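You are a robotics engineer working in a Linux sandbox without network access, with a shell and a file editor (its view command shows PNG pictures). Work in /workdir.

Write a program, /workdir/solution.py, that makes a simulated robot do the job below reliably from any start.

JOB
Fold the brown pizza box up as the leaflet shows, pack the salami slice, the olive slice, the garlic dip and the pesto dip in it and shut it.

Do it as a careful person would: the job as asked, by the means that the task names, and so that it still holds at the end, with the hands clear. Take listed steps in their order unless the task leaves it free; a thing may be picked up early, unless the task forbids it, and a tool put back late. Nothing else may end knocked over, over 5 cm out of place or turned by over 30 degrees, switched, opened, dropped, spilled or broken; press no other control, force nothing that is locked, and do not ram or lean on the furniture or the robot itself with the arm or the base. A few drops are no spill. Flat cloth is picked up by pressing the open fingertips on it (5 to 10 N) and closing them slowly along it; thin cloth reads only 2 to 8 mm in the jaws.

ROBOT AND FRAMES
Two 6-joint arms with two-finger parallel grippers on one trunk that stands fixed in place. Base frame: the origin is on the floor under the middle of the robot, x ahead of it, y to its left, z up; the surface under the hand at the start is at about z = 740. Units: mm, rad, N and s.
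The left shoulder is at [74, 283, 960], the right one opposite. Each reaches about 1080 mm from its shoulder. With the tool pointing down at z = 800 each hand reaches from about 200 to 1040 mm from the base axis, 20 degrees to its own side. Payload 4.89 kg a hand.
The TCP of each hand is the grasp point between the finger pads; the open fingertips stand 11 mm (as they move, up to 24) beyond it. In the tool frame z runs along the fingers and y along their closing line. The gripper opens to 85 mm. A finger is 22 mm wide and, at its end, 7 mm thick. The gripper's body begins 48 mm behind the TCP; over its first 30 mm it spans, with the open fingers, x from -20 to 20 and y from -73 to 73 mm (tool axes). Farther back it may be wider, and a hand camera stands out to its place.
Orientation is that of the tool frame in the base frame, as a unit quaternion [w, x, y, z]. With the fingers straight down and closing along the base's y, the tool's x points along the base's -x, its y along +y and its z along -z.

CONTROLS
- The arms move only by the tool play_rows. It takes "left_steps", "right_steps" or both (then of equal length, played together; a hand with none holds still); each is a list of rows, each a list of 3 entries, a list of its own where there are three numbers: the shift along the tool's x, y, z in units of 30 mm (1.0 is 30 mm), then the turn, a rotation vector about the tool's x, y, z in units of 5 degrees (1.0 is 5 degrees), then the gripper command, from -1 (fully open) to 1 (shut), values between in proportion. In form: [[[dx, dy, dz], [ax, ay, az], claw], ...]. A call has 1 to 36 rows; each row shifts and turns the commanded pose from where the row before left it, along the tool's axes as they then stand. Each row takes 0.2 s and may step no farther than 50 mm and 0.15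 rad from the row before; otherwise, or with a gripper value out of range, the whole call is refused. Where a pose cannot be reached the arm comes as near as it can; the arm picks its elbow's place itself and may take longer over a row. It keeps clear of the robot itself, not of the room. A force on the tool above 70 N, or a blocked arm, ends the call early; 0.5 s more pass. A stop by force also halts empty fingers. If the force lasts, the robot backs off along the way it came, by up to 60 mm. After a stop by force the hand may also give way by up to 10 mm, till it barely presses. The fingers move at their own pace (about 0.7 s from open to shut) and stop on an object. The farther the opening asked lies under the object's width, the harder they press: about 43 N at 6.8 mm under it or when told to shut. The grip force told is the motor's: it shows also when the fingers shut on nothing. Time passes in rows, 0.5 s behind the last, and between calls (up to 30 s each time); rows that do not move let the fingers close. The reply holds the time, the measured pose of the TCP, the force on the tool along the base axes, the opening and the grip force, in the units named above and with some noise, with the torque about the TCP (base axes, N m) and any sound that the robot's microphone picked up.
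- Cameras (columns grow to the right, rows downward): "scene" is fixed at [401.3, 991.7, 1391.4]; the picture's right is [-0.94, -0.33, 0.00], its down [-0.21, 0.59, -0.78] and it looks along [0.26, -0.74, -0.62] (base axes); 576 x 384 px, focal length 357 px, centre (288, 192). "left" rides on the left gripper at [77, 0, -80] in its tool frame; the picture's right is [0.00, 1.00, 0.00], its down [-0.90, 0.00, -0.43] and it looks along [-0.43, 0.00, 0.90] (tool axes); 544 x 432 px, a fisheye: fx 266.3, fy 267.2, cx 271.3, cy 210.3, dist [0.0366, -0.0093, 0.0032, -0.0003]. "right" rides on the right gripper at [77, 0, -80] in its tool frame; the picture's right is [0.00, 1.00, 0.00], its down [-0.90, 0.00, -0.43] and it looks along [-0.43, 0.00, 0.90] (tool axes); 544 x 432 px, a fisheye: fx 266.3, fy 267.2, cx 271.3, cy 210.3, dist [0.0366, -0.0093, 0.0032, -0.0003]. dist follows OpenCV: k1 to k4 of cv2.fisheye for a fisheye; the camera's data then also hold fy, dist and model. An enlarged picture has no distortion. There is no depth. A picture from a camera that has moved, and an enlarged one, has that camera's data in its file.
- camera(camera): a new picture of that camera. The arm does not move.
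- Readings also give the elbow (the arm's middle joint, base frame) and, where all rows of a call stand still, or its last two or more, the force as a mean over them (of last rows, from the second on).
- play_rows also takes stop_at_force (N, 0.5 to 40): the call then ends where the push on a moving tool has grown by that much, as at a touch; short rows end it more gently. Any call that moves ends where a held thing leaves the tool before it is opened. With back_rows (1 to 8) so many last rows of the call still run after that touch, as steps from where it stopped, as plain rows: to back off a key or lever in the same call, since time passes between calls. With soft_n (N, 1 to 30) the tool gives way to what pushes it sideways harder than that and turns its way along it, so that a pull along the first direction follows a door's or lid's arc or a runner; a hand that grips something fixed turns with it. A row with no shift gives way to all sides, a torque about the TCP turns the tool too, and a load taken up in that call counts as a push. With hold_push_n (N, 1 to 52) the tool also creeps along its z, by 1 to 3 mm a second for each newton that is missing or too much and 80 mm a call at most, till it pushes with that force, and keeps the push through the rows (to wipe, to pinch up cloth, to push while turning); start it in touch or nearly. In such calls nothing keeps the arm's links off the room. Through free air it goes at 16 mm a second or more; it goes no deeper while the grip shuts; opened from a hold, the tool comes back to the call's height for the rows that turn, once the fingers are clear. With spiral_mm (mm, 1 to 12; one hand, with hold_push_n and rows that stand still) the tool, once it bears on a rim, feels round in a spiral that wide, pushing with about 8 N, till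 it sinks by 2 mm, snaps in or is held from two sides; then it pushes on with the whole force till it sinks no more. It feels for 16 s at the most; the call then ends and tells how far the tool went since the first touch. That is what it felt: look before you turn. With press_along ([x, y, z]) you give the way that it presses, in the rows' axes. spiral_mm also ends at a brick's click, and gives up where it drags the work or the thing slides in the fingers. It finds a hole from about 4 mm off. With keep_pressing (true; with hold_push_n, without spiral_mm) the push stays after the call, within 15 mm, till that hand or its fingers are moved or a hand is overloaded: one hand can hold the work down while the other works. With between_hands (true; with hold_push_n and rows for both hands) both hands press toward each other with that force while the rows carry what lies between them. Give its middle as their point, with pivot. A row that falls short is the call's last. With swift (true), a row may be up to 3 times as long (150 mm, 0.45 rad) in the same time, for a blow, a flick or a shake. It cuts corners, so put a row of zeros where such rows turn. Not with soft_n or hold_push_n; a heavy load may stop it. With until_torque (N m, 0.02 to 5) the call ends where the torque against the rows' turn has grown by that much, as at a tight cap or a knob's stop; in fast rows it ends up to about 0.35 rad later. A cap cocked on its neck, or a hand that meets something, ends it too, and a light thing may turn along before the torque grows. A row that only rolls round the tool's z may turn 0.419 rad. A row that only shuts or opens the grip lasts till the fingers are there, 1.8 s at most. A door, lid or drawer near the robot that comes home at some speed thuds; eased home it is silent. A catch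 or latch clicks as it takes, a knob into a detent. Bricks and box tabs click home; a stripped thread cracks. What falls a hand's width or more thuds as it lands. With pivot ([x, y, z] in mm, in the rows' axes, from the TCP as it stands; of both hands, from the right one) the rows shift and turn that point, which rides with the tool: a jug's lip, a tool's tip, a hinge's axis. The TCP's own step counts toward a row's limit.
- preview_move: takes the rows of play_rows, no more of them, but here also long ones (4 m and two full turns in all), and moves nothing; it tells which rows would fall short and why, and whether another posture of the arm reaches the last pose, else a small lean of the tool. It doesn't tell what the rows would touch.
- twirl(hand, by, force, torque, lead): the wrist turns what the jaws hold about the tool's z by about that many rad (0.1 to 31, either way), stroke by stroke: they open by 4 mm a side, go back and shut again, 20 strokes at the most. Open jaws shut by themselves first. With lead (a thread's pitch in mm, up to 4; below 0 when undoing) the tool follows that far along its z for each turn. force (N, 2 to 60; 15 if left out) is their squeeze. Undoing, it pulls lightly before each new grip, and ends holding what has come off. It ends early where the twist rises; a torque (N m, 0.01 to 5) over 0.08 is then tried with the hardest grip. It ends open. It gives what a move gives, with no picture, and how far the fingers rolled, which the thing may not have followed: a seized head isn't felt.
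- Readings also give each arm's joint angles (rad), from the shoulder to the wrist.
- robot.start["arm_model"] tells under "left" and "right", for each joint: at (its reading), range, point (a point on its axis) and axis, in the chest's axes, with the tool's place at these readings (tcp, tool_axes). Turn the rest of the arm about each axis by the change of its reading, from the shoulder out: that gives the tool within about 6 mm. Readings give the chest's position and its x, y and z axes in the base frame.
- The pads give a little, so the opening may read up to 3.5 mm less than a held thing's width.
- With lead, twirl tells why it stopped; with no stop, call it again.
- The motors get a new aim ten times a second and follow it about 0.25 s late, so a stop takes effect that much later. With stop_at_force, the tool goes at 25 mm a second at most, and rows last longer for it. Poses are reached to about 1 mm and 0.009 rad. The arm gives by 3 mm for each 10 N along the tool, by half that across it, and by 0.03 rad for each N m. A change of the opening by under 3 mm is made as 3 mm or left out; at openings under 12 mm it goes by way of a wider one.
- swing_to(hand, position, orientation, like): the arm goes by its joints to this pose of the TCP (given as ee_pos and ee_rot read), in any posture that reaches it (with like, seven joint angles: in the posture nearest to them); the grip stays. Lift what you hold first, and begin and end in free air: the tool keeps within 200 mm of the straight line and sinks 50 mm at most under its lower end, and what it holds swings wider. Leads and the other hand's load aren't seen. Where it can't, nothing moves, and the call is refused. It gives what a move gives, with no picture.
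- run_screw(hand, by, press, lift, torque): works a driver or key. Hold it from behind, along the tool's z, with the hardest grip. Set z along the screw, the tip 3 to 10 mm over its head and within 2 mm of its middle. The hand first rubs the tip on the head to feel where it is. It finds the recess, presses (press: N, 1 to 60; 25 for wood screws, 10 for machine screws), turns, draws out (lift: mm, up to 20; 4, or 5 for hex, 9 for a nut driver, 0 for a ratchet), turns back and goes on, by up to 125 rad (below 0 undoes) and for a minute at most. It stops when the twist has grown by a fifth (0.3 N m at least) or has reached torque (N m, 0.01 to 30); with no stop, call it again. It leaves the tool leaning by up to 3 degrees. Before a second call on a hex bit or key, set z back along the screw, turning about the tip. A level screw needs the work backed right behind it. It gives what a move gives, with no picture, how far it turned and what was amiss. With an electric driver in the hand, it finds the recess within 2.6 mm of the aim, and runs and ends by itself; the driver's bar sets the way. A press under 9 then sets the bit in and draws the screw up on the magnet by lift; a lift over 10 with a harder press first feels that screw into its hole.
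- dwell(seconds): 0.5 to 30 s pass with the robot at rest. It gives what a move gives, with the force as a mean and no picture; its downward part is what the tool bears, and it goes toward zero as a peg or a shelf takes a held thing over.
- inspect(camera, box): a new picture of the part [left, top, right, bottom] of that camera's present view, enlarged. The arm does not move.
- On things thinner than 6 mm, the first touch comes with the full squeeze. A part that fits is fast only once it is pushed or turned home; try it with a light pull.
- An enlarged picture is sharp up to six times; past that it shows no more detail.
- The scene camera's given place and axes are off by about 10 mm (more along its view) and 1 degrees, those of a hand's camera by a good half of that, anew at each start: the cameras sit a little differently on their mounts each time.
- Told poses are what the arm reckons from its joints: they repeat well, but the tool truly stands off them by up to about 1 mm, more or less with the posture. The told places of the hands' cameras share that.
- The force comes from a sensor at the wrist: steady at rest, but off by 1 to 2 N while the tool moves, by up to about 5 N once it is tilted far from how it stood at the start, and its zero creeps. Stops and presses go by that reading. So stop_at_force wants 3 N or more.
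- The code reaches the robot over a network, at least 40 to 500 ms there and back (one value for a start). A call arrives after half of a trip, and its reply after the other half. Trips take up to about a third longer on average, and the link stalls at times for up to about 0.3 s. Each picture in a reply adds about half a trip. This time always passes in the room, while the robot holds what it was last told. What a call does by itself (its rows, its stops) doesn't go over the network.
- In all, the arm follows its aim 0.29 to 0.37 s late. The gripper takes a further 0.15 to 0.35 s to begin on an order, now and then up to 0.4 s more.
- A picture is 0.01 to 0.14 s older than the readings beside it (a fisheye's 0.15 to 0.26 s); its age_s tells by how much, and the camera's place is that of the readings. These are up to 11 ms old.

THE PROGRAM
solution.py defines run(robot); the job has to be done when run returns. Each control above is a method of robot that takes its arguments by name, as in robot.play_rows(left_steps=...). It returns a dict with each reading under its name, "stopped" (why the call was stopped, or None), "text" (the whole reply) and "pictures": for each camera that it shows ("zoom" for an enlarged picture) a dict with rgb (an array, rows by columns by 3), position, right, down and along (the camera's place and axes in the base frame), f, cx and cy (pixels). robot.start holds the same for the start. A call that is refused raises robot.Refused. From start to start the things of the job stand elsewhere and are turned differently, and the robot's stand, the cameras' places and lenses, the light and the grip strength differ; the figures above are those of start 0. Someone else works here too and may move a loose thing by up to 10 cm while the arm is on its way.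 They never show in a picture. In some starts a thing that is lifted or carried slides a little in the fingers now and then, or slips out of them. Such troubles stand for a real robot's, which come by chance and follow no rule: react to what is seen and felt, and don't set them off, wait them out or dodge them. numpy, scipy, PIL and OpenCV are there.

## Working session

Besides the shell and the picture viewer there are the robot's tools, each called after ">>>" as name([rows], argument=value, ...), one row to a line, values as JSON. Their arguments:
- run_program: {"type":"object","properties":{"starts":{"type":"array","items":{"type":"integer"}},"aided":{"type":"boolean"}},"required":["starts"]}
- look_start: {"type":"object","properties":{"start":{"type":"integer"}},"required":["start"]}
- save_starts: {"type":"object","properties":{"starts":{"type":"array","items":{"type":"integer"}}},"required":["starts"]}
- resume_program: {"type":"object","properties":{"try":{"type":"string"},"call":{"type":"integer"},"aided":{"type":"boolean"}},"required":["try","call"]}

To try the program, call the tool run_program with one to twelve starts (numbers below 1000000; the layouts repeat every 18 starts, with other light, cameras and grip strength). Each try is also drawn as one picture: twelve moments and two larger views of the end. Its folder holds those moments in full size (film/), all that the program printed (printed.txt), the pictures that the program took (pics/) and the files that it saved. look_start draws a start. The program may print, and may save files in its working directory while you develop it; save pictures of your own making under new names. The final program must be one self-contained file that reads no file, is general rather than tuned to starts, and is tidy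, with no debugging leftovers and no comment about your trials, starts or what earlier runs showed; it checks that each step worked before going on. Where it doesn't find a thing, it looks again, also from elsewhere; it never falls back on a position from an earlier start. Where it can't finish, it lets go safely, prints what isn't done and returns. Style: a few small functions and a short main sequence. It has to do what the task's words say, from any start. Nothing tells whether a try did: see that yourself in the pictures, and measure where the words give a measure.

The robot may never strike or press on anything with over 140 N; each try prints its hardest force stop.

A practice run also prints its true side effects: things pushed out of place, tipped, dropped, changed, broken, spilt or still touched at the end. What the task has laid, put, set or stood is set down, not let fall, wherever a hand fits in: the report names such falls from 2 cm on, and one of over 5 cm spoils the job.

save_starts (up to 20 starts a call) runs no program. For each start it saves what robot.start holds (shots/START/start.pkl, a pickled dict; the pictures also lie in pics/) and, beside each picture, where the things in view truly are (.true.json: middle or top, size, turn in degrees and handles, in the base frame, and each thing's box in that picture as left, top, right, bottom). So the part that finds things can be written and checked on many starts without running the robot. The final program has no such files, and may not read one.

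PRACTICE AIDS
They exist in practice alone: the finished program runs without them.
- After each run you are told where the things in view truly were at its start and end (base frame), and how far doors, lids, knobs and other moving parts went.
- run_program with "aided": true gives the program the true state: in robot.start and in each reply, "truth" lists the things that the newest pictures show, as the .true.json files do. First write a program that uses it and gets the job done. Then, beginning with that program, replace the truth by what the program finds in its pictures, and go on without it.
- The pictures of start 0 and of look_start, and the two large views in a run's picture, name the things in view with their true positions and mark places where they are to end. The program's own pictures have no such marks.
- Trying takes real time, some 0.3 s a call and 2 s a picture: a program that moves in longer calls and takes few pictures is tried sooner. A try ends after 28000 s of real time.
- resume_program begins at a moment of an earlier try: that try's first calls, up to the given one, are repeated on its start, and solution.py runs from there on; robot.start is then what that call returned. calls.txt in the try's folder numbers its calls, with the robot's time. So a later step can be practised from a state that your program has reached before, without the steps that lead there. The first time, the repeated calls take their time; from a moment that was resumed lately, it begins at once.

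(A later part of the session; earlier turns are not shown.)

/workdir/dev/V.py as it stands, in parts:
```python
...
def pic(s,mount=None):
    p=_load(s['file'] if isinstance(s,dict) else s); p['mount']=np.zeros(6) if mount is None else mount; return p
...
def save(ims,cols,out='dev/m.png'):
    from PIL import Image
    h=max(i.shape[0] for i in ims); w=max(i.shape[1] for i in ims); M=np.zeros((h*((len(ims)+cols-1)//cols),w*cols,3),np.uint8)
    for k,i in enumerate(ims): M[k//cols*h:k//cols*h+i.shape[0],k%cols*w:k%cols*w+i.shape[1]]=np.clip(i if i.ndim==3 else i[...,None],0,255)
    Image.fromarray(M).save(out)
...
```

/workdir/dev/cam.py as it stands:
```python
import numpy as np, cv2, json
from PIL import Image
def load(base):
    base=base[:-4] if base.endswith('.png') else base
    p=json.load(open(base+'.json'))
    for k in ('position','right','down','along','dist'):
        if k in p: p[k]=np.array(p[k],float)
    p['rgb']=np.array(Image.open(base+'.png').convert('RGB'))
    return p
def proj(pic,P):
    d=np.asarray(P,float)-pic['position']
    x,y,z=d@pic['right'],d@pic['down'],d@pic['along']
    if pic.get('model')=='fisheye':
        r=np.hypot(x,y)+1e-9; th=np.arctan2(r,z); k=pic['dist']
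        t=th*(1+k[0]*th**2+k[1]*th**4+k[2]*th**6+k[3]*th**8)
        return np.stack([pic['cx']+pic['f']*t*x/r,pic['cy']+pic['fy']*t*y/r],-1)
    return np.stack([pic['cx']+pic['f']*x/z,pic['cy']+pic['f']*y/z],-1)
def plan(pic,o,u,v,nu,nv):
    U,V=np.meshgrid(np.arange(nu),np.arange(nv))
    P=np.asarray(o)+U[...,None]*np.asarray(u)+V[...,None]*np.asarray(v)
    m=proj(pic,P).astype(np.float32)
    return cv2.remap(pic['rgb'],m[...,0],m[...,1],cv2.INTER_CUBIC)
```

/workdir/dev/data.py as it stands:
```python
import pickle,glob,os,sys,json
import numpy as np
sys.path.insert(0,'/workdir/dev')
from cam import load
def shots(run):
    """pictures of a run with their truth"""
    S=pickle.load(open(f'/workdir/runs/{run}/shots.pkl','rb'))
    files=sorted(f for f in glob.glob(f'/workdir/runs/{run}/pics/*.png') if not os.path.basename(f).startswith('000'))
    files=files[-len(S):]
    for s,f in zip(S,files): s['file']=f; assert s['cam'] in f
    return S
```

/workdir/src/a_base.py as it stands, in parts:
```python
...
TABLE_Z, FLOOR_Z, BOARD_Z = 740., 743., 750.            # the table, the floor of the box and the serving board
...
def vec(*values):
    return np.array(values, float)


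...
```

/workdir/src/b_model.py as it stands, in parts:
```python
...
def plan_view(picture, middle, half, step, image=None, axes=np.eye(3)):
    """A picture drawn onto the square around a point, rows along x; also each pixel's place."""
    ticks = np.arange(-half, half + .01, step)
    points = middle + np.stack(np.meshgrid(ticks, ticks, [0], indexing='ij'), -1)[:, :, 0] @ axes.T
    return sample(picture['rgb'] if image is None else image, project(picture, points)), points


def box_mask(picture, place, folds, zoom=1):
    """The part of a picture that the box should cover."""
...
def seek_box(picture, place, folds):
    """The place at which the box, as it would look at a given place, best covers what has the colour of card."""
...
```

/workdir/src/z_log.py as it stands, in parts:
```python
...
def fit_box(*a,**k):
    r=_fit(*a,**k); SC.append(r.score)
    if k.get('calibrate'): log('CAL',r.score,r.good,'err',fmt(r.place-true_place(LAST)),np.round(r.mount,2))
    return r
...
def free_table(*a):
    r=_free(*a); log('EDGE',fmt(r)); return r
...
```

View /workdir/runs/091_start160/film.png

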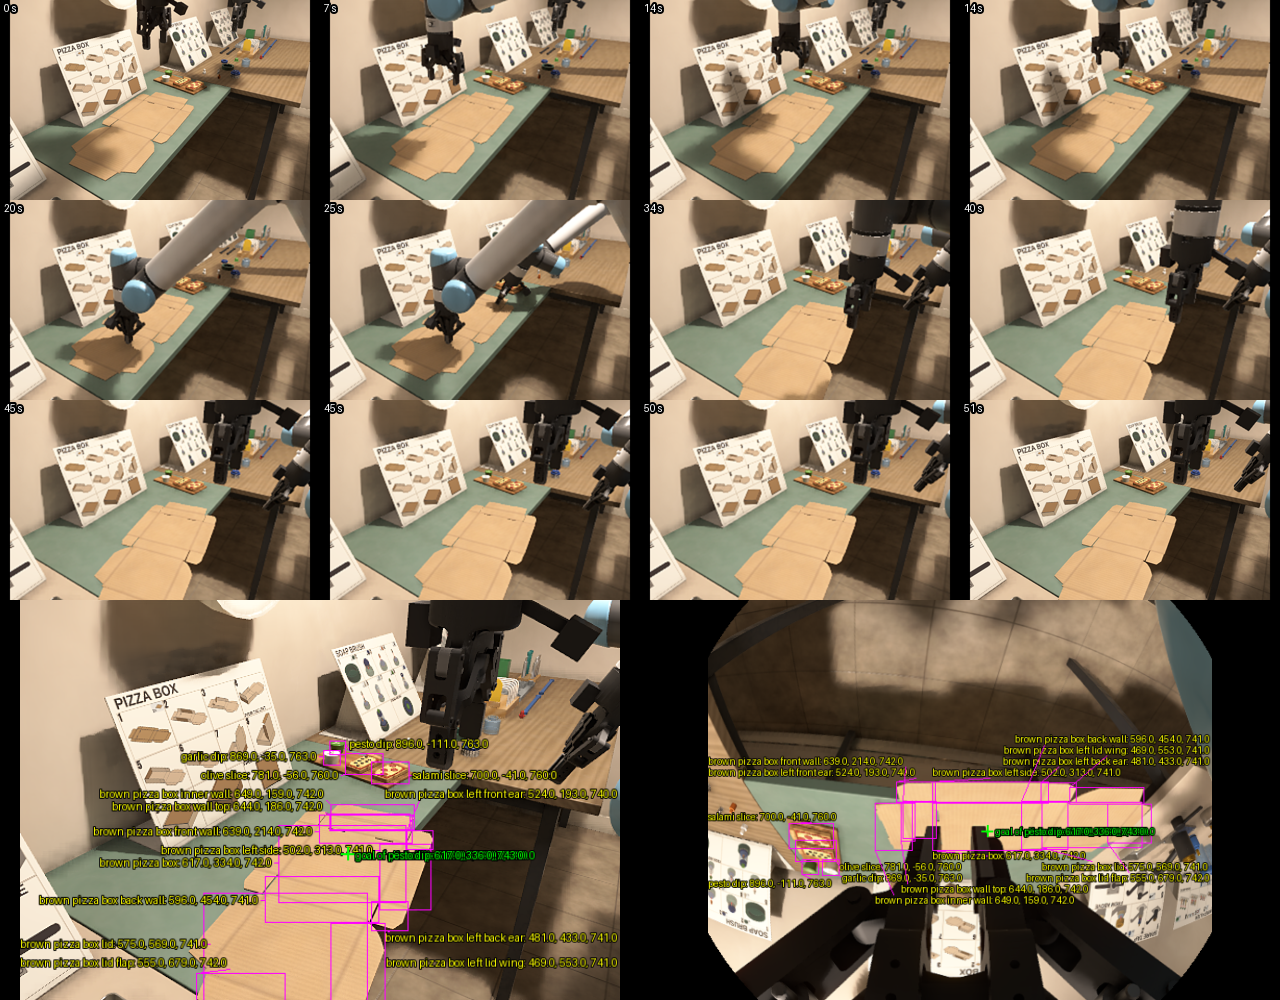

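```bash
cd /workdir && cat src/a_base.py src/b_model.py
```

```text
"""Folds the pizza box as its leaflet shows, packs the slices and the dips into it and shuts it.

Lengths are in mm and angles in degrees. Most poses are given in the box's frame: its origin is on
the table under the middle of the base, X points away from the robot, Y toward the lid and Z up.
A pose is (TCP, tool axes, opening of the jaws).
"""
import re
from collections import namedtuple
from contextlib import suppress

import cv2
import numpy as np
from scipy.optimize import least_squares
from scipy.spatial.transform import Rotation

LEFT, RIGHT = HANDS = 'left', 'right'
NEAR, FAR = FRONT, BACK = -1, 1
TABLE_Z, FLOOR_Z, BOARD_Z = 740., 743., 750.            # the table, the floor of the box and the serving board
RIGHT_ARM = 60, -420                                    # the middle of the right wrist's round of reach
OPEN = 85.
DOWN = np.diag([-1., 1., -1.])


class Unfinished(Exception):
    """A step has not worked and cannot be put right."""


# ---------------------------------------------------------------- geometry

def vec(*values):
    return np.array(values, float)


def sin(angle):
    return np.sin(np.radians(angle))


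def cos(angle):
    return np.cos(np.radians(angle))


def rot(axis, angle):
    return Rotation.from_euler(axis, angle, degrees=True).as_matrix()


def tool_axes(x, z):
    return np.column_stack([x, np.cross(z, x), z])


def tip_length(opening):
    """How far the fingertips stand beyond the TCP."""
    return np.sqrt(57 ** 2 - (opening / 2 - 5.2) ** 2) - 32.3


def tips_at(point, axes, opening, finger=0):
    """The pose that puts the middle between the fingertips, or one finger's inner edge, at a point."""
    return point - axes @ vec(0, finger * opening / 2, tip_length(opening)), axes, opening


def moved(pose, x=0, y=0, z=0):
    return pose[0] + vec(x, y, z), pose[1], pose[2]


def drawn_back(pose, distance):
    return pose[0] - pose[1][:, 2] * distance, pose[1], pose[2]


def jaws(pose, opening):
    return pose[0], pose[1], opening


# ---------------------------------------------------------------- the arms

class Bot:
    """The robot, with the poses that its hands were last sent to and what is known of the box."""

    def __init__(self, robot):
        self.robot, self.last = robot, robot.start
        self.edge = None                                # x of the table's near edge
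        self.place = np.zeros(3)                        # x, y and yaw of the box
        self.folds = {}                                 # angles of the panels that are not flat
        self.mount = {hand: np.zeros(6) for hand in HANDS}
        self.aim = {hand: self.reading(hand) for hand in HANDS}
        self.gap = {hand: min(OPEN, self.opening(hand)) for hand in HANDS}

    def opening(self, hand):
        return self.last[hand + '_opening']

    def reading(self, hand):
        w, x, y, z = self.last[hand + '_ee_rot']
        return vec(*self.last[hand + '_ee_pos']), Rotation.from_quat([x, y, z, w]).as_matrix()

    def frame(self):
        return vec(*self.place[:2], TABLE_Z), rot('z', self.place[2])

    def to_base(self, pose):
        origin, axes = self.frame()
        return origin + axes @ pose[0], axes @ pose[1], pose[2]

    def to_box(self, pose):
        origin, axes = self.frame()
        return axes.T @ (pose[0] - origin), axes.T @ pose[1], pose[2]

    def pose(self, hand):
        return self.to_box((*self.aim[hand], self.gap[hand]))

    def lag(self, hand):
        """How far a hand stands off the place that it was sent to."""
        return self.reading(hand)[0] - self.aim[hand][0]

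    def rows(self, hand, poses, step, turn):
        """Cuts a path into rows; each comes with the pose, in the base frame, at which it ends."""
        (p0, r0), w0, rows = self.aim[hand], self.gap[hand], []
        for p1, r1, w1 in map(self.to_base, poses):
            twist = Rotation.from_matrix(r0.T @ r1).as_rotvec()
            n = int(np.ceil(max(1, np.linalg.norm(p1 - p0) / step, np.linalg.norm(twist) / turn)))
            axes = [r0 @ Rotation.from_rotvec(twist * i / n).as_matrix() for i in range(n + 1)]
            for i in range(1, n + 1):
                gap = float(np.clip(w0 + (w1 - w0) * i / n, 0, OPEN))
                row = [(axes[i - 1].T @ (p1 - p0) / n / 30).tolist(),
                       (np.degrees(twist) / n / 5).tolist(), 1 - 2 * gap / OPEN]
                rows.append((row, (p0 + (p1 - p0) * i / n, axes[i], gap)))
            p0, r0, w0 = p1, r1, w1
        return rows

    def play(self, rows, **options):
        """Plays one call of rows for each hand in rows; returns how many were left out by a stop."""
        self.last = self.robot.play_rows(
            **{hand + '_steps': [row for row, _ in rows[hand]] for hand in rows}, **options)
        text, left_out = self.last['text'], 0
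        stop = re.search(r'stopped in row (\d+)', text)
        for hand, steps in rows.items():
            left_out = max(0, len(steps) - int(stop[1]) + 1) if stop else 0
            p, axes, self.gap[hand] = steps[-max(1, left_out)][1]
            self.aim[hand] = self.reading(hand) if 'out of reach' in text else (p, axes)
        if self.last['stopped']:
            self.aim = {hand: self.reading(hand) for hand in HANDS}
            if 'passed its limit' in text or 'blocked' in text:
                raise Unfinished('an arm ran into something')
        return left_out

    def path(self, hand, poses, step=40, turn=.13, **options):
        """Moves a hand through poses. Card that springs off the fingers does not end the move."""
        rows = self.rows(hand, poses, step, turn)
        for first in range(0, len(rows), 36):
            call = rows[first:first + 36]
            left_out = self.play({hand: call}, **options)
            if 'held thing left' in self.last['text']:
                rest = rows[first + len(call) - max(1, left_out):]
                return self.path(hand, [self.to_box(pose) for _, pose in rest], 48, .148, **options)
            if self.last['stopped']:
                return

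    def go(self, hand, *poses, slack=12):
        """Moves a hand through free air and goes on from where it has truly arrived."""
        self.path(hand, poses)
        (p, axes), (aim_p, aim_axes, _) = self.reading(hand), self.to_base(poses[-1])
        if np.linalg.norm(p - aim_p) > slack:
            raise Unfinished(f'the {hand} hand does not reach far enough')
        askew = Rotation.from_matrix(aim_axes.T @ axes).magnitude() > .01
        self.aim[hand] = p, axes if askew else aim_axes

    def touch(self, hand, depth, force):
        """Lowers a hand until it touches; returns whether it did."""
        self.path(hand, [moved(self.pose(hand), z=-depth)], stop_at_force=force)
        return bool(self.last['stopped'])

    def stay(self, hand, rows, **options):
        self.path(hand, [self.pose(hand)] * rows, **options)

    def dwell(self, seconds):
        self.last = self.robot.dwell(seconds=seconds)

    def set_jaws(self, hand, opening):
        """Opens or closes a hand's jaws and waits until they have come to rest."""
        self.path(hand, [jaws(self.pose(hand), opening)])
        for _ in range(8):
            before = self.opening(hand)
            self.dwell(.5)
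            if abs(self.opening(hand) - before) < .5:
                return

    def rise(self, hand, height):
        """Takes a hand straight up, off whatever it presses on."""
        self.path(hand, [moved(self.pose(hand), z=40)])
        self.aim[hand] = self.reading(hand)[0], self.aim[hand][1]
        pose = self.pose(hand)
        self.go(hand, moved(pose, z=max(0, height - pose[0][2])))

    def picture(self, hand, *poses):
        """Takes a hand through poses, lets it come to rest and returns what its camera sees."""
        self.go(hand, *poses, *[poses[-1] if poses else self.pose(hand)] * 2, slack=np.inf)
        return {**self.robot.camera(camera=hand)['pictures'][hand], 'mount': self.mount[hand]}

# ---------------------------------------------------------------- the box

SIDE = {NEAR: 'near', FAR: 'far'}
END = {FRONT: 'front', BACK: 'back'}
Panel = namedtuple('Panel', 'parent hinge out outline')


def panel(parent, hinge, out, corners):
    """A panel of the flat blank: a point of its crease, the way out from that, and its outline on both faces."""
    ring = vec(*corners, corners[0])
    outline = np.vstack([np.linspace(a, b, int(np.linalg.norm(b - a) / 4) + 1, endpoint=False)
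                         for a, b in zip(ring, ring[1:])])
    return Panel(parent, vec(*hinge, 1.5), vec(*out, 0), np.stack([np.insert(outline, 2, z, 1) for z in (0, 3)]))


def mirrored(*corners):
    return [*corners, *((-x, y) for x, y in corners[::-1])]


def box_panels():
    panels = {
        'base': panel(None, (0, 0), (0, 1), mirrored((91.5, -96.5), (91.5, 96.5))),
        'front wall': panel('base', (0, -96.5), (0, -1), mirrored((91, -96.5), (91, -146.5))),
        'wall top': panel('front wall', (0, -146.5), (0, -1), mirrored((88.5, -146.5), (88.5, -153.5))),
        'inner wall': panel('wall top', (0, -153.5), (0, -1), mirrored((88.5, -153.5), (86, -201.5))),
        'back wall': panel('base', (0, 96.5), (0, 1), mirrored((91, 96.5), (91, 146.5))),
        'lid': panel('back wall', (0, 146.5), (0, 1), mirrored((88, 146.5), (88, 329.5))),
        'flap': panel('lid', (0, 329.5), (0, 1), mirrored((82, 329.5), (71, 370)))}
    for side, name in SIDE.items():
        def add(part, parent, hinge, out, *corners):
            panels[f'{name} {part}'] = panel(parent, hinge, out, [(side * x, y) for x, y in corners])

        add('tab', 'inner wall', (0, -201.5), (0, -1), (33.5, -201.5), (66.5, -201.5), (66.5, -204.5), (33.5, -204.5))
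        add('side', 'base', (side * 91.5, 0), (side, 0), (91.5, -93.2), (141.2, -93.2), (141.2, 93.2), (91.5, 93.2))
        for end, tip in (FRONT, 154), (BACK, 151):
            corners = (94.3, 93.2), (139.3, 93.2), (139.3, tip - 19.5), (129, tip), (94.3, tip)
            add(f'{END[end]} ear', f'{name} side', (0, end * 93.2), (0, end), *((x, end * y) for x, y in corners))
        add('wing', 'lid', (side * 87, 0), (side, 0),
            (87, 152.5), (98, 157), (108.5, 165.5), (119.5, 181), (128.8, 198), (128.8, 305.8), (87, 322.3))
    return panels


PANELS = box_panels()
TRAY = {'near side': 90, 'far side': 90, 'near front ear': 90, 'far front ear': 90,
        'front wall': 89.5, 'wall top': 88, 'inner wall': 91.5}             # locked once the tabs are in
SHUT = {'back wall': 87.5, 'lid': 92.3, 'flap': 87}


def panel_frames(place, folds):
    """For each panel the turn and the shift that take a point of the flat blank into the base frame."""
    frames = {None: (rot('z', place[2]), vec(*place[:2], TABLE_Z))}
    for name, part in PANELS.items():
        turn = Rotation.from_rotvec(np.cross(part.out, [0, 0, folds.get(name, 0)]), degrees=True).as_matrix()
        axes, origin = frames[part.parent]
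        frames[name] = axes @ turn, origin + axes @ (part.hinge - turn @ part.hinge)
    return frames


def placed(frame, points):
    return points @ frame[0].T + frame[1]


# ---------------------------------------------------------------- seeing the box

Fit = namedtuple('Fit', 'score good place folds mount')


def best_of(*matches):
    return max(matches, key=lambda match: match.score)


def project(picture, points):
    """The pixels of points in a hand's picture, whose mount is the camera's shift and turn from its told place."""
    told = np.column_stack([picture[axis] for axis in ('right', 'down', 'along')])
    turn = Rotation.from_rotvec(picture['mount'][3:], degrees=True).as_matrix()
    x, y, z = np.moveaxis(((points - picture['position']) @ told - picture['mount'][:3]) @ turn, -1, 0)
    radius = np.hypot(x, y) + 1e-9
    angle = np.arctan2(radius, z)
    scale = angle * np.polyval([*picture['dist'][::-1], 1], np.minimum(angle, 1.6) ** 2) / radius
    return np.stack([picture['cx'] + picture['f'] * x * scale, picture['cy'] + picture['fy'] * y * scale], -1)


def sample(image, pixels):
    pixels = pixels.astype(np.float32)
    return cv2.remap(np.float32(image), pixels[..., 0], pixels[..., 1], cv2.INTER_LINEAR)


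def plan_view(picture, middle, half, step, image=None, axes=np.eye(3)):
    """A picture drawn onto the square around a point, rows along x; also each pixel's place."""
    ticks = np.arange(-half, half + .01, step)
    points = middle + np.stack(np.meshgrid(ticks, ticks, [0], indexing='ij'), -1)[:, :, 0] @ axes.T
    return sample(picture['rgb'] if image is None else image, project(picture, points)), points


def box_mask(picture, place, folds, zoom=1):
    """The part of a picture that the box should cover."""
    mask, frames = np.zeros(np.multiply(picture['rgb'].shape[:2], zoom), np.uint8), panel_frames(place, folds)
    for name, part in PANELS.items():
        rings = np.int32(((project(picture, placed(frames[name], part.outline)) + .5) * zoom - .5) * 16)
        for polygon in (*rings, *np.stack([*rings, *np.roll(rings, 1, 1)[::-1]], 1)):
            cv2.fillPoly(mask, [polygon], 1, shift=4)
    return mask


def silhouette(picture, place, folds):
    """The points on the box's outline in a picture: their panels, flat places, pixels and outward normals."""
    frames, found = panel_frames(place, folds), []
    for name, part in PANELS.items():
        pixels = project(picture, placed(frames[name], part.outline))
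        along = np.roll(pixels, 1, 1) - np.roll(pixels, -1, 1)
        normals = along[..., ::-1] * [1, -1] / (np.linalg.norm(along, axis=-1, keepdims=True) + 1e-9)
        found += [(np.full(pixels.shape[:2], name), part.outline, pixels, sign * normals) for sign in (1, -1)]
    names, points, pixels, normals = (np.concatenate(column, 1) for column in zip(*found))
    mask = box_mask(picture, place, folds, 3)
    covered = [sample(mask, (pixels + normals * out) * 3 + 1) > .5 for out in (-2, .8, 3, 6)]
    keep = covered[0] & ~np.any(covered[1:], 0)
    return names[keep], points[keep], pixels[keep], normals[keep]


def card_edges(picture, pixels, normals, reach):
    """How far along each normal the warm colour of the card ends, and whether it does so clearly."""
    steps = np.arange(-reach - 3, reach + 3.1, .5)
    rgb = 8 + sample(cv2.GaussianBlur(np.float32(picture['rgb']), (0, 0), .7),
                     pixels[:, None] + normals[:, None] * steps[:, None])
    warmth, tint, light = rgb[..., 0] - rgb[..., 2], rgb[..., 0] / rgb[..., 2], rgb.sum(-1)
    fall = warmth[:, 3:-7] - warmth[:, 7:-3]
    card_ends = (tint[:, :-10] > 1.15) & (fall > 4 + .007 * light[:, :-10])
    if reach > 3:                                       # a wide search must not take shade or a gripper for the edge
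        card_ends &= (tint[:, :-10] > 1.05 * tint[:, 10:]) & (light[:, 10:] > .2 * light[:, :-10])
    peaks = (card_ends[:, 1:-1] & (fall[:, 1:-1] >= np.maximum(fall[:, :-2], fall[:, 2:]))) * fall[:, 1:-1]
    peak = peaks.argmax(1)
    a, b, c = (fall[np.arange(len(fall)), peak + k] for k in range(3))
    return steps[peak + 6] + .25 * (a - c) / np.minimum(a - 2 * b + c, -1e-6), peaks.any(1)


def outline_pairs(picture, place, folds, reach):
    """Pairs points of the box's outline with edges in the picture; also tells how many it tried."""
    names, points, pixels, normals = silhouette(picture, place, folds)
    if len(names) == 0:
        return (names, points, pixels, normals), 0
    offset, clear = card_edges(picture, pixels, normals, reach)
    return (names[clear], points[clear], (pixels + normals * offset[:, None])[clear], normals[clear]), len(names)


def fit_box(pictures, place, folds, calibrate=False):
    """Fits the box's place, its folds that are not locked and maybe the camera's mount to its outline."""
    loose = [name for name in folds if folds[name] != TRAY.get(name) and 'ear' not in name.split()]
    first = np.r_[place, [folds[name] for name in loose], pictures[0]['mount'] if calibrate else []]
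    spread = np.r_[20, 20, 8, [4] * len(loose), [5, 5, 5, .5, .5, .5] if calibrate else []]

    def unpack(values):
        mounted = [{**picture, 'mount': values[-6:]} for picture in pictures] if calibrate else pictures
        return mounted, values[:3], {**folds, **dict(zip(loose, values[3:]))}

    def misses(values, pairs, scale):
        mounted, *state = unpack(values)
        frames, result = panel_frames(*state), [(values - first) / spread]
        for picture, (names, points, edges, normals) in zip(mounted, pairs):
            world = np.zeros_like(points)
            for name in np.unique(names):
                world[names == name] = placed(frames[name], points[names == name])
            miss = ((project(picture, world) - edges) * normals).sum(1)
            result.append(miss / (1 + (miss / scale) ** 2) ** .45)
        return np.concatenate(result)

    values = first
    for reach in 14, 7, 4, 2, 2:
        mounted, *state = unpack(values)
        pairs, tried = zip(*(outline_pairs(picture, *state, reach) for picture in mounted))
        values = least_squares(misses, values, args=(pairs, reach / 4), x_scale=spread, max_nfev=8).x
    mounted, *state = unpack(values)
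    hits = (np.abs(misses(values, pairs, np.inf)[len(values):]) < 1.5).sum()
    return Fit(2 * hits - sum(tried), hits > max(120, .5 * sum(tried)), *state, mounted[0]['mount'])


def seek_box(picture, place, folds):
    """The place at which the box, as it would look at a given place, best covers what has the colour of card."""
    middle = vec(*place[:2], TABLE_Z)
    rgb, points = plan_view(picture, middle, 850, 5)
    card = np.float32(np.clip(rgb @ vec(2, -1, -1) / (rgb.sum(-1) + 20) - .12, -.13, .13) * (rgb.max(-1) > 35))
    shape, best = plan_view(picture, middle, 450, 5, box_mask(picture, place, folds))[0], (-np.inf,)
    for turn in range(-48, 49, 3):
        inside = cv2.warpAffine(shape, cv2.getRotationMatrix2D((90, 90), turn, 1), shape.shape)
        rim = cv2.dilate(inside, np.ones((11, 11))) - inside
        scores = cv2.matchTemplate(card, inside / (inside.sum() + 1) - rim / (rim.sum() + 1), cv2.TM_CCORR)
        i, j = np.unravel_index(scores.argmax(), scores.shape)
        best = max(best, (scores[i, j], *points[i + 90, j + 90, :2], place[2] + turn))
    return vec(*best[1:])


def ear_angle(picture, fit, name):
    """An ear has card behind it and so no outline; the flutes that show in its upper edge tell its angle."""
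    grey = np.log(cv2.GaussianBlur(np.float32(picture['rgb']).mean(-1), (0, 0), .7) + 8)
    rough, outline = cv2.GaussianBlur(np.abs(cv2.Laplacian(grey, -1)), (0, 0), 1.5), PANELS[name].outline
    edge = outline[:, np.all(np.abs(outline[0, :, :2]) > [130, 105], 1)]
    frames = {angle: panel_frames(fit.place, {**fit.folds, name: angle})[name] for angle in range(0, 121, 4)}
    return max(frames, key=lambda angle: np.median(sample(rough, project(picture, placed(frames[angle], edge)))))


def locate(picture, place, folds, wanted):
    """The best fit among the box with the wanted folds, with lesser ones, and shoved to another place."""
    def folded(share):
        return {**folds, **{name: angle - (1 - share) * (angle - folds.get(name, 0)) for name, angle in wanted.items()}}

    others = [fit_box([picture], place, folded(share)) for share in (.6, .3, 0) if wanted]
    rival = best_of(*others, fit_box([picture], seek_box(picture, place, folded(1)), folded(1)))
    fit = best_of(*(fit_box([picture], start, folded(1)) for start in (place, rival.place)))
    fit = rival if rival.score > fit.score + 20 else fit
    ears = {name: ear_angle(picture, fit, name) for name in wanted if name.endswith(' ear') and wanted != TRAY}
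    return fit._replace(folds={**fit.folds, **ears})


def free_table(picture, place):
    """The x of the green table's near edge, and the y up to which things stand beyond the flat blank's front."""
    rgb, points = plan_view(picture, vec(*place[:2], TABLE_Z), 460, 2)
    blank = plan_view(picture, vec(*place[:2], TABLE_Z), 460, 2, box_mask(picture, place, {}))[0] > .5
    red, green, _ = np.moveaxis(cv2.GaussianBlur(rgb, (0, 0), 1.2) + 8, -1, 0)
    bare = (red / green < .83 * np.median((red / green)[blank])) & (green > 30)
    x, y = points[:, 0, 0], points[0, :, 1]
    edge = x[np.argmax(cv2.medianBlur(np.uint8(bare), 5).sum(1) > 40)]
    taken = ~bare & (cv2.dilate(np.uint8(blank), np.ones((9, 9))) == 0)
    taken = cv2.morphologyEx(np.uint8(taken[(x > edge + 12) & (x < edge + 230)]), cv2.MORPH_OPEN, np.ones((5, 5)))
    return edge, y[taken.any(0) & (y < place[1] - 170)].max(initial=y[0])
```

```bash
cd /workdir && cat dev/V.py | head -60; grep -h EDGE runs/0[6-9]*/log.txt | awk '{print $3}' | tr -d '(' | sort -n | awk '{a[NR]=$1} END {print NR, a[1], a[2], a[3], a[int(NR/2)], a[NR-1], a[NR]}'; ls dev | tr '\n' ' '
```

```text
import sys,glob,time; sys.path.insert(0,'/workdir/dev')
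from data import *; from mont import mont
from cam import load as _load
for f in ("a_base","b_model","b_see","c_look","c_steps"):
    if os.path.exists(f'/workdir/src/{f}.py'): exec(compile(open(f'/workdir/src/{f}.py').read(),f,'exec'))
RUNS=[os.path.basename(r) for p in ('045','048') for r in sorted(glob.glob(f'/workdir/runs/{p}_*'))]
def pic(s,mount=None):
    p=_load(s['file'] if isinstance(s,dict) else s); p['mount']=np.zeros(6) if mount is None else mount; return p
TN={'left side':'near side','right side':'far side','left front ear':'near front ear','right front ear':'far front ear','left back ear':'near back ear','right back ear':'far back ear','front wall':'front wall','wall top':'wall top','inner wall':'inner wall','back wall':'back wall','lid':'lid','left lid wing':'near wing','right lid wing':'far wing','lid flap':'flap'}
def tfolds(T): return {TN[k]:t['now'] for k,t in T.items() if k in TN}
def tplace(Ts):
    if isinstance(Ts,dict): Ts=[Ts]
    A=[];P=[]
    for T in Ts:
        M={'':(0,0),'front wall':(0,-96.5),'back wall':(0,96.5),'left side':(-91.5,-0.25),'right side':(91.5,-0.25)}
        if abs(T.get('back wall',{'now':9})['now'])<3: M['lid']=(0,146.5); M['lid flap']=(0,329.5)
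        if abs(T.get('front wall',{'now':9})['now'])<3: M['wall top']=(0,-146.5); M['inner wall']=(0,-153.5)
        for k in M:
            if k in T: A.append(M[k]); P.append(T[k].get('pivot',T[k].get('centre'))[:2])
    A=np.array(A,float);P=np.array(P,float)
    if len(A)<3: return None
    a=(A-A.mean(0))@[1,1j]; p=(P-P.mean(0))@[1,1j]; yaw=np.degrees(np.angle((p*a.conj()).sum()))
    return vec(*(P.mean(0)-rot('z',yaw)[:2,:2]@A.mean(0)),yaw)
def draw(p,place,folds,edges=None,k=2):
    im=cv2.resize(p['rgb'],None,fx=k,fy=k,interpolation=cv2.INTER_CUBIC)
    n,pt,px,nr=silhouette(p,place,folds)
    for q in px: cv2.circle(im,tuple(np.int32((q*k+(k-1)/2)*16)),12,(0,0,255),-1,shift=4)
    if edges is not None:
        for q in edges[3]: cv2.circle(im,tuple(np.int32((q*k+(k-1)/2)*16)),12,(255,0,0),-1,shift=4)
    return im
def save(ims,cols,out='dev/m.png'):
    from PIL import Image
    h=max(i.shape[0] for i in ims); w=max(i.shape[1] for i in ims); M=np.zeros((h*((len(ims)+cols-1)//cols),w*cols,3),np.uint8)
    for k,i in enumerate(ims): M[k//cols*h:k//cols*h+i.shape[0],k%cols*w:k%cols*w+i.shape[1]]=np.clip(i if i.ndim==3 else i[...,None],0,255)
    Image.fromarray(M).save(out)
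np.set_printoptions(precision=2,suppress=True,linewidth=170)
21 287.1 499.5 501.9 601.3 652.2 652.2
D0.pkl D1.pkl V.py avg.npy build.sh cam.py colours.pkl data.py e1.py e2.py e3.py e4.py ears.pkl exp.py exp15.py f0.py f1.py f10.py f11.py f11_0.pkl f11_1.pkl f12.py f13.py f2.py f3.py f4.py f5.py f6.py f7.py f8.py f9.py fake.py flip.pkl flipD.pkl g1.py g2.py g3.py glob.pkl ik.py k1.py lay.pkl lay.py lib0.py lib1.py lib2.py lib2_039.py ls.py m.png m114.png m115.png m118.png m120.png m123.png m125.png m129.png m131.png m2.png mc.py mc2.py mc3.py mc4.py mont.py mounts.pkl o0 o0.txt o1.txt par.sh pk.py pm.py pm2.py probe.py r2.py r3.py r4.py r5.py r6.py reach.py s1.py sabotage.py sheet.py sheet_left0.png sheet_left1.png sheet_right0.png sheet_right1.png sheet_scene0.png sheet_scene1.png sub.py sum.py t1.py t2.py tab.py v0.py v1.py v10.py v2.py v3.py v4.py v5.py v6.py v7.py v8.py v9.py 
```

View /workdir/runs/091_start160/pics/004_left.png

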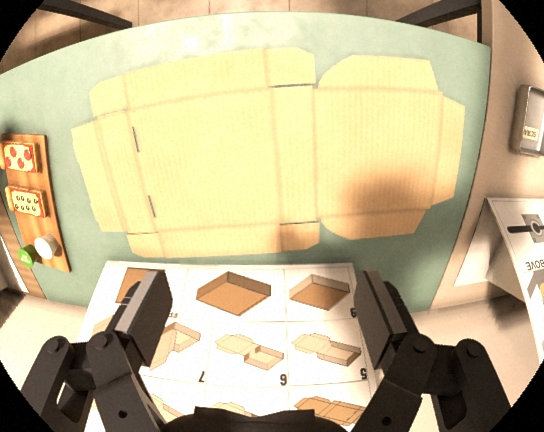

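```bash
cd /workdir && cat dev/t1.py | head -30; cat dev/cam.py | head -30; cat dev/par.sh; nproc; ls -d runs/0[6-9]*_start* | wc -l; ls shots | wc -l; ls shots/1000 shots/1000/pics
```

```text
exec(open('/workdir/dev/V.py').read())
D='/workdir/runs/077_start153/pics/'
ps=[pic(D+f'{n:03d}_right.png') for n in (37,39,42)]
pl=seek_box(ps[1],vec(*ps[1]['position'][:2],0)+[80,140,0],{})
f=fit_box(ps,pl,{},calibrate=True); f=fit_box([{**p,'mount':f.mount} for p in ps],f.place,{},calibrate=True); print(f.place,f.mount,f.good); M=f.mount
food=FOODS[1]
if __name__=='__main__':
  for n in (239,251,280,292,294,305,317,328,330,342,344):
    s=match_food([pic(D+f'{n}_right.png',M)],food,vec(850,-100,750),330,np.arange(0,360,8),2); print(n,'%.2f'%s.score,s.foot,s.yaw)
  for a,b,c,y in ((242,244,(805,-184),-87),(253,255,(830,-184),-87),(282,284,(812,-114),-106),(296,298,(812,-114),-106),(346,348,(812,-114),-106)):
    P=[pic(D+f'{n}_right.png',M) for n in (a,b)]
    for z in (740,743,746,750,754):
        r=[match_food(Q,food,vec(*c,z),40,y+np.r_[-12:13:3,168:193:3],1) for Q in (P,P[:1],P[1:])]
        print(a,z,*('%.2f %s %d |'%(s.score,s.foot[:2],s.yaw) for s in r))
import numpy as np, cv2, json
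from PIL import Image
def load(base):
    base=base[:-4] if base.endswith('.png') else base
    p=json.load(open(base+'.json'))
    for k in ('position','right','down','along','dist'):
        if k in p: p[k]=np.array(p[k],float)
    p['rgb']=np.array(Image.open(base+'.png').convert('RGB'))
    return p
def proj(pic,P):
    d=np.asarray(P,float)-pic['position']
    x,y,z=d@pic['right'],d@pic['down'],d@pic['along']
    if pic.get('model')=='fisheye':
        r=np.hypot(x,y)+1e-9; th=np.arctan2(r,z); k=pic['dist']
        t=th*(1+k[0]*th**2+k[1]*th**4+k[2]*th**6+k[3]*th**8)
        return np.stack([pic['cx']+pic['f']*t*x/r,pic['cy']+pic['fy']*t*y/r],-1)
    return np.stack([pic['cx']+pic['f']*x/z,pic['cy']+pic['f']*y/z],-1)
def plan(pic,o,u,v,nu,nv):
    U,V=np.meshgrid(np.arange(nu),np.arange(nv))
    P=np.asarray(o)+U[...,None]*np.asarray(u)+V[...,None]*np.asarray(v)
    m=proj(pic,P).astype(np.float32)
    return cv2.remap(pic['rgb'],m[...,0],m[...,1],cv2.INTER_CUBIC)
(OMP_NUM_THREADS=1 python $1 0 > dev/o0.txt 2>&1 &  OMP_NUM_THREADS=1 python $1 1 > dev/o1.txt 2>&1; wait); cut -c1-${2:-170} dev/o0.txt dev/o1.txt
2
94
78
shots/1000:
pics
start.pkl

shots/1000/pics:
000_left.json
000_left.png
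000_left.true.json
000_right.json
000_right.png
000_right.true.json
000_scene.json
000_scene.png
000_scene.true.json
```

```bash
cd /workdir && cat > dev/t3.py <<'E'
exec(open('/workdir/dev/V.py').read())
import pickle
k=int(sys.argv[1]); out={}
R=sorted(glob.glob('/workdir/runs/0[6-9]*_start*'))
for r in R[k::2]:
    try: ps=[pic(f'{r}/pics/{n:03d}_left.png') for n in (4,7,10)]
    except Exception as e: continue
    s=r.split('start')[1]
    if s in out: continue
    pl=seek_box(ps[0],vec(*ps[0]['position'][:2],0)+[100,-50,0],{})
    f=fit_box(ps,pl,{},calibrate=True); f=fit_box([{**p,'mount':f.mount} for p in ps],f.place,{},calibrate=True)
    if f.good: out[s]=(r,f.place,f.mount)
pickle.dump(out,open(f'/workdir/dev/cal{k}.pkl','wb')); print(len(out))
E
time bash dev/par.sh dev/t3.py
cat > dev/t4.py <<'E'
exec(open('/workdir/dev/V.py').read())
import pickle
C={**pickle.load(open('/workdir/dev/cal0.pkl','rb')),**pickle.load(open('/workdir/dev/cal1.pkl','rb'))}
if __name__=='__main__':
  rows=[]
  for s,(r,pl,M) in C.items():
    p=pic(f'{r}/pics/004_left.png',M); e,l=free_table(p,pl)
    rgb,points=plan_view(p,vec(*pl[:2],TABLE_Z),460,2)
    blank=plan_view(p,vec(*pl[:2],TABLE_Z),460,2,box_mask(p,pl,{}))[0]>.5
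    red,green,blue=np.moveaxis(cv2.GaussianBlur(rgb,(0,0),1.2)+8,-1,0)
    ring=(cv2.dilate(np.uint8(blank),np.ones((21,21)))>0)&(cv2.dilate(np.uint8(blank),np.ones((7,7)))==0)
    x=points[:,0,0]; q=red/green
    fl=(points[...,0]<e-15)&(points[...,0]>e-80)&(green>30)
    rows.append((int(s)%18,int(s),e,l,np.median(q[blank]),np.median(q[ring]),np.median(q[ring])/np.median(q[blank]),np.percentile(q[ring],90)/np.median(q[ring]),np.median(q[fl])/np.median(q[ring]) if fl.any() else 0,np.percentile(q[fl],10)/np.median(q[ring]) if fl.any() else 0,np.median(red[blank])))
  for r in sorted(rows): print('%d %d e%.0f l%.0f card%.2f tab%.2f r%.2f p90 %.2f fl %.2f %.2f R%.0f'%r)
E
python dev/t4.py
```

```text
31
33
0 54 e502 l17 card1.18 tab0.91 r0.76 p90 1.24 fl 1.25 1.22 R248
0 108 e502 l17 card1.19 tab0.90 r0.75 p90 1.26 fl 1.27 1.22 R236
0 126 e502 l16 card1.23 tab0.91 r0.74 p90 1.26 fl 1.27 1.23 R188
0 144 e501 l17 card1.21 tab0.92 r0.76 p90 1.26 fl 1.27 1.22 R219
1 37 e650 l-104 card1.21 tab0.91 r0.75 p90 1.06 fl 1.26 1.23 R220
1 109 e651 l-103 card1.23 tab0.93 r0.75 p90 1.08 fl 1.25 1.22 R207
1 127 e652 l-102 card1.24 tab0.93 r0.75 p90 1.12 fl 1.26 1.22 R223
1 145 e651 l-103 card1.15 tab0.85 r0.74 p90 1.10 fl 1.27 1.24 R173
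2 110 e603 l-149 card1.25 tab0.96 r0.77 p90 1.22 fl 1.27 1.21 R251
2 128 e601 l-150 card1.18 tab0.88 r0.75 p90 1.22 fl 1.27 1.23 R216
2 146 e604 l-150 card1.16 tab0.88 r0.75 p90 1.22 fl 1.26 1.21 R187
3 39 e552 l-78 card1.28 tab0.95 r0.75 p90 1.03 fl 1.27 1.23 R240
3 111 e552 l-77 card1.25 tab0.93 r0.75 p90 1.03 fl 1.27 1.23 R203
3 129 e552 l-77 card1.14 tab0.85 r0.75 p90 1.03 fl 1.25 1.23 R225
3 147 e553 l-75 card1.17 tab0.88 r0.75 p90 1.03 fl 1.26 1.23 R188
4 112 e552 l-18 card1.13 tab0.85 r0.76 p90 1.03 fl 1.26 1.22 R233
4 130 e552 l-17 card1.17 tab0.88 r0.75 p90 1.03 fl 1.26 1.21 R224
4 148 e550 l-17 card1.18 tab0.88 r0.75 p90 1.03 fl 1.27 1.22 R212
5 131 e651 l-110 card1.27 tab0.94 r0.74 p90 1.23 fl 1.27 1.24 R178
5 149 e651 l-110 card1.17 tab0.88 r0.75 p90 1.20 fl 1.26 1.22 R214
6 114 e552 l-118 card1.22 tab0.91 r0.75 p90 1.26 fl 1.30 1.23 R193
6 132 e550 l-119 card1.16 tab0.87 r0.75 p90 1.26 fl 1.30 1.22 R200
6 150 e550 l-119 card1.17 tab0.88 r0.76 p90 1.25 fl 1.30 1.22 R220
7 115 e602 l-92 card1.14 tab0.85 r0.75 p90 1.24 fl 1.26 1.23 R202
7 151 e601 l-92 card1.23 tab0.92 r0.75 p90 1.24 fl 1.27 1.23 R225
8 44 e602 l-64 card1.22 tab0.91 r0.75 p90 1.21 fl 1.27 1.23 R193
8 116 e602 l-64 card1.22 tab0.92 r0.75 p90 1.21 fl 1.26 1.23 R213
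8 152 e603 l-63 card1.19 tab0.89 r0.75 p90 1.20 fl 1.26 1.23 R218
9 117 e653 l-124 card1.19 tab0.91 r0.76 p90 1.17 fl 1.26 1.20 R232
9 135 e651 l-124 card1.21 tab0.91 r0.75 p90 1.17 fl 1.26 1.20 R204
9 153 e651 l-124 card1.22 tab0.92 r0.75 p90 1.16 fl 1.26 1.20 R208
10 100 e500 l-74 card1.23 tab0.92 r0.75 p90 1.27 fl 1.27 1.22 R192
10 118 e502 l-74 card1.28 tab0.96 r0.75 p90 1.26 fl 1.27 1.22 R232
10 136 e500 l-73 card1.20 tab0.90 r0.75 p90 1.26 fl 1.26 1.22 R215
10 154 e501 l-73 card1.21 tab0.91 r0.76 p90 1.25 fl 1.26 1.21 R224
11 101 e601 l-106 card1.17 tab0.88 r0.75 p90 1.25 fl 1.26 1.23 R190
11 119 e599 l-105 card1.20 tab0.90 r0.75 p90 1.24 fl 1.26 1.22 R235
11 137 e601 l-105 card1.24 tab0.94 r0.76 p90 1.24 fl 1.27 1.22 R244
11 155 e601 l-106 card1.17 tab0.88 r0.75 p90 1.25 fl 1.26 1.22 R213
12 48 e652 l-4 card1.22 tab0.92 r0.75 p90 1.24 fl 1.32 1.22 R224
12 102 e653 l-4 card1.25 tab0.94 r0.75 p90 1.25 fl 1.32 1.22 R204
12 120 e653 l-3 card1.19 tab0.90 r0.75 p90 1.24 fl 1.32 1.22 R205
12 138 e653 l-4 card1.22 tab0.93 r0.76 p90 1.22 fl 1.30 1.22 R216
13 103 e553 l-106 card1.19 tab0.89 r0.75 p90 1.25 fl 1.27 1.22 R225
13 121 e552 l-105 card1.15 tab0.87 r0.76 p90 1.25 fl 1.26 1.22 R220
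13 139 e551 l-105 card1.26 tab0.95 r0.75 p90 1.25 fl 1.27 1.22 R215
13 157 e552 l-104 card1.20 tab0.92 r0.77 p90 1.24 fl 1.26 1.22 R240
14 104 e550 l-132 card1.06 tab0.79 r0.74 p90 1.26 fl 1.26 1.23 R198
14 122 e551 l-129 card1.21 tab0.91 r0.75 p90 1.25 fl 1.25 1.22 R187
14 140 e551 l-131 card1.19 tab0.89 r0.75 p90 1.25 fl 1.26 1.22 R232
14 158 e549 l-130 card1.23 tab0.95 r0.77 p90 1.24 fl 1.24 1.21 R254
15 51 e649 l-192 card1.19 tab0.89 r0.75 p90 1.26 fl 1.27 1.23 R204
15 105 e651 l-191 card1.22 tab0.93 r0.76 p90 1.24 fl 1.26 1.22 R229
15 123 e651 l-189 card1.22 tab0.94 r0.77 p90 1.24 fl 1.27 1.22 R245
15 141 e651 l-192 card1.21 tab0.92 r0.76 p90 1.24 fl 1.26 1.22 R217
15 159 e649 l-192 card1.21 tab0.91 r0.75 p90 1.25 fl 1.27 1.22 R214
16 106 e551 l22 card1.14 tab0.85 r0.75 p90 1.05 fl 1.27 1.21 R206
16 124 e552 l22 card1.18 tab0.88 r0.75 p90 1.04 fl 1.27 1.22 R188
16 142 e551 l21 card1.19 tab0.90 r0.76 p90 1.04 fl 1.25 1.21 R238
16 160 e287 l117 card1.01 tab0.98 r0.97 p90 1.02 fl 0.00 0.00 R262
17 107 e501 l-137 card1.14 tab0.85 r0.75 p90 1.24 fl 1.26 1.22 R247
17 125 e503 l-136 card1.22 tab0.91 r0.75 p90 1.24 fl 1.27 1.23 R226
17 143 e502 l-137 card1.25 tab0.93 r0.75 p90 1.23 fl 1.26 1.22 R211
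17 161 e502 l-137 card1.21 tab0.91 r0.75 p90 1.23 fl 1.26 1.22 R213
real	2m10.750s
user	3m32.190s
sys	0m0.850s
```

```bash
cd /workdir && cat src/z_bad.py; cat > dev/t5.py <<'E'
exec(open('/workdir/dev/V.py').read())
D='/workdir/runs/091_start160/pics/'
ims=[pic(D+n+'.png')['rgb'] for n in ('000_left','002_left','007_left','010_left','020_left','000_right')]
save(ims,3)
E
python dev/t5.py
```

```text
DONE=set()
def bad_fold_front(bot):
    """Stands the front wall up, rolls the inner wall over the ears and pinches it home."""
    angles = 3, 7, 12, 18, 25, 32, 40, 50, 60, 70, 80, 90
    if bot.folds.get('front wall', 0) < 15:
        crease_wall_top(bot)
    else:
        bot.go(RIGHT, moved(standing(25), z=90))
        angles = angles[4:]
    bot.path(RIGHT, [standing(a) for a in angles] + [outer_tip(-99, 37, 66)])
    rolling = (37, 64, 45), (36, 45, 37), (36, 27, 31), (35, 4, 27), (26, 0, 24)
    bot.path(RIGHT, [outer_tip(-99, *p) for p in rolling], step=2.5, turn=.05)
    bot.path(RIGHT, [outer_tip(-99, 36, 0, 60)] * 3 + [outer_tip(-99, 90, 0, 60)])


good_fold_front=fold_front
def fold_front(bot,*a):
    first=('fold_front',a) not in DONE; DONE.add(('fold_front',a)); log('ATTEMPT','fold_front',a,'bad' if first else 'good')
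    return (bad_fold_front if first else good_fold_front)(bot,*a)
def bad_raise_lid(bot):
    """Gets a finger under the flap where that overhangs the table and lifts lid and back wall as one plate."""
    def at(angle, radius=None):
        radius = radius or np.interp(angle, [14, 30], [263, 251.5])
        tilt = np.interp(angle, [0, 8, 30, 98], [35, 45, 45, -3])
        y, z = 96.5 + radius * cos(angle) + 1.5 * sin(angle), radius * sin(angle) - .5
        return moved(outer_tip(y, z, tilt, end=BACK), x=-45)

    bot.go(LEFT, moved(at(-3, 283), z=120), moved(at(-3, 283), z=40))
    bot.path(LEFT, [at(-3, 283)] + [at(a) for a in (-3, -1, 1, 3, 5, 8, 11, 14, *range(20, 40, 6))], step=30)
    bot.dwell(1)
    bot.path(LEFT, [at(a) for a in (30, 22, 16)]
             + [moved(outer_tip(400, 90, 35, end=BACK), x=-45), moved(outer_tip(400, 222, 35, end=BACK), x=-45), outer_tip(330, 330, 20, end=BACK)])


good_raise_lid=raise_lid
def raise_lid(bot,*a):
    first=('raise_lid',a) not in DONE; DONE.add(('raise_lid',a)); log('ATTEMPT','raise_lid',a,'bad' if first else 'good')
    return (bad_raise_lid if first else good_raise_lid)(bot,*a)
```

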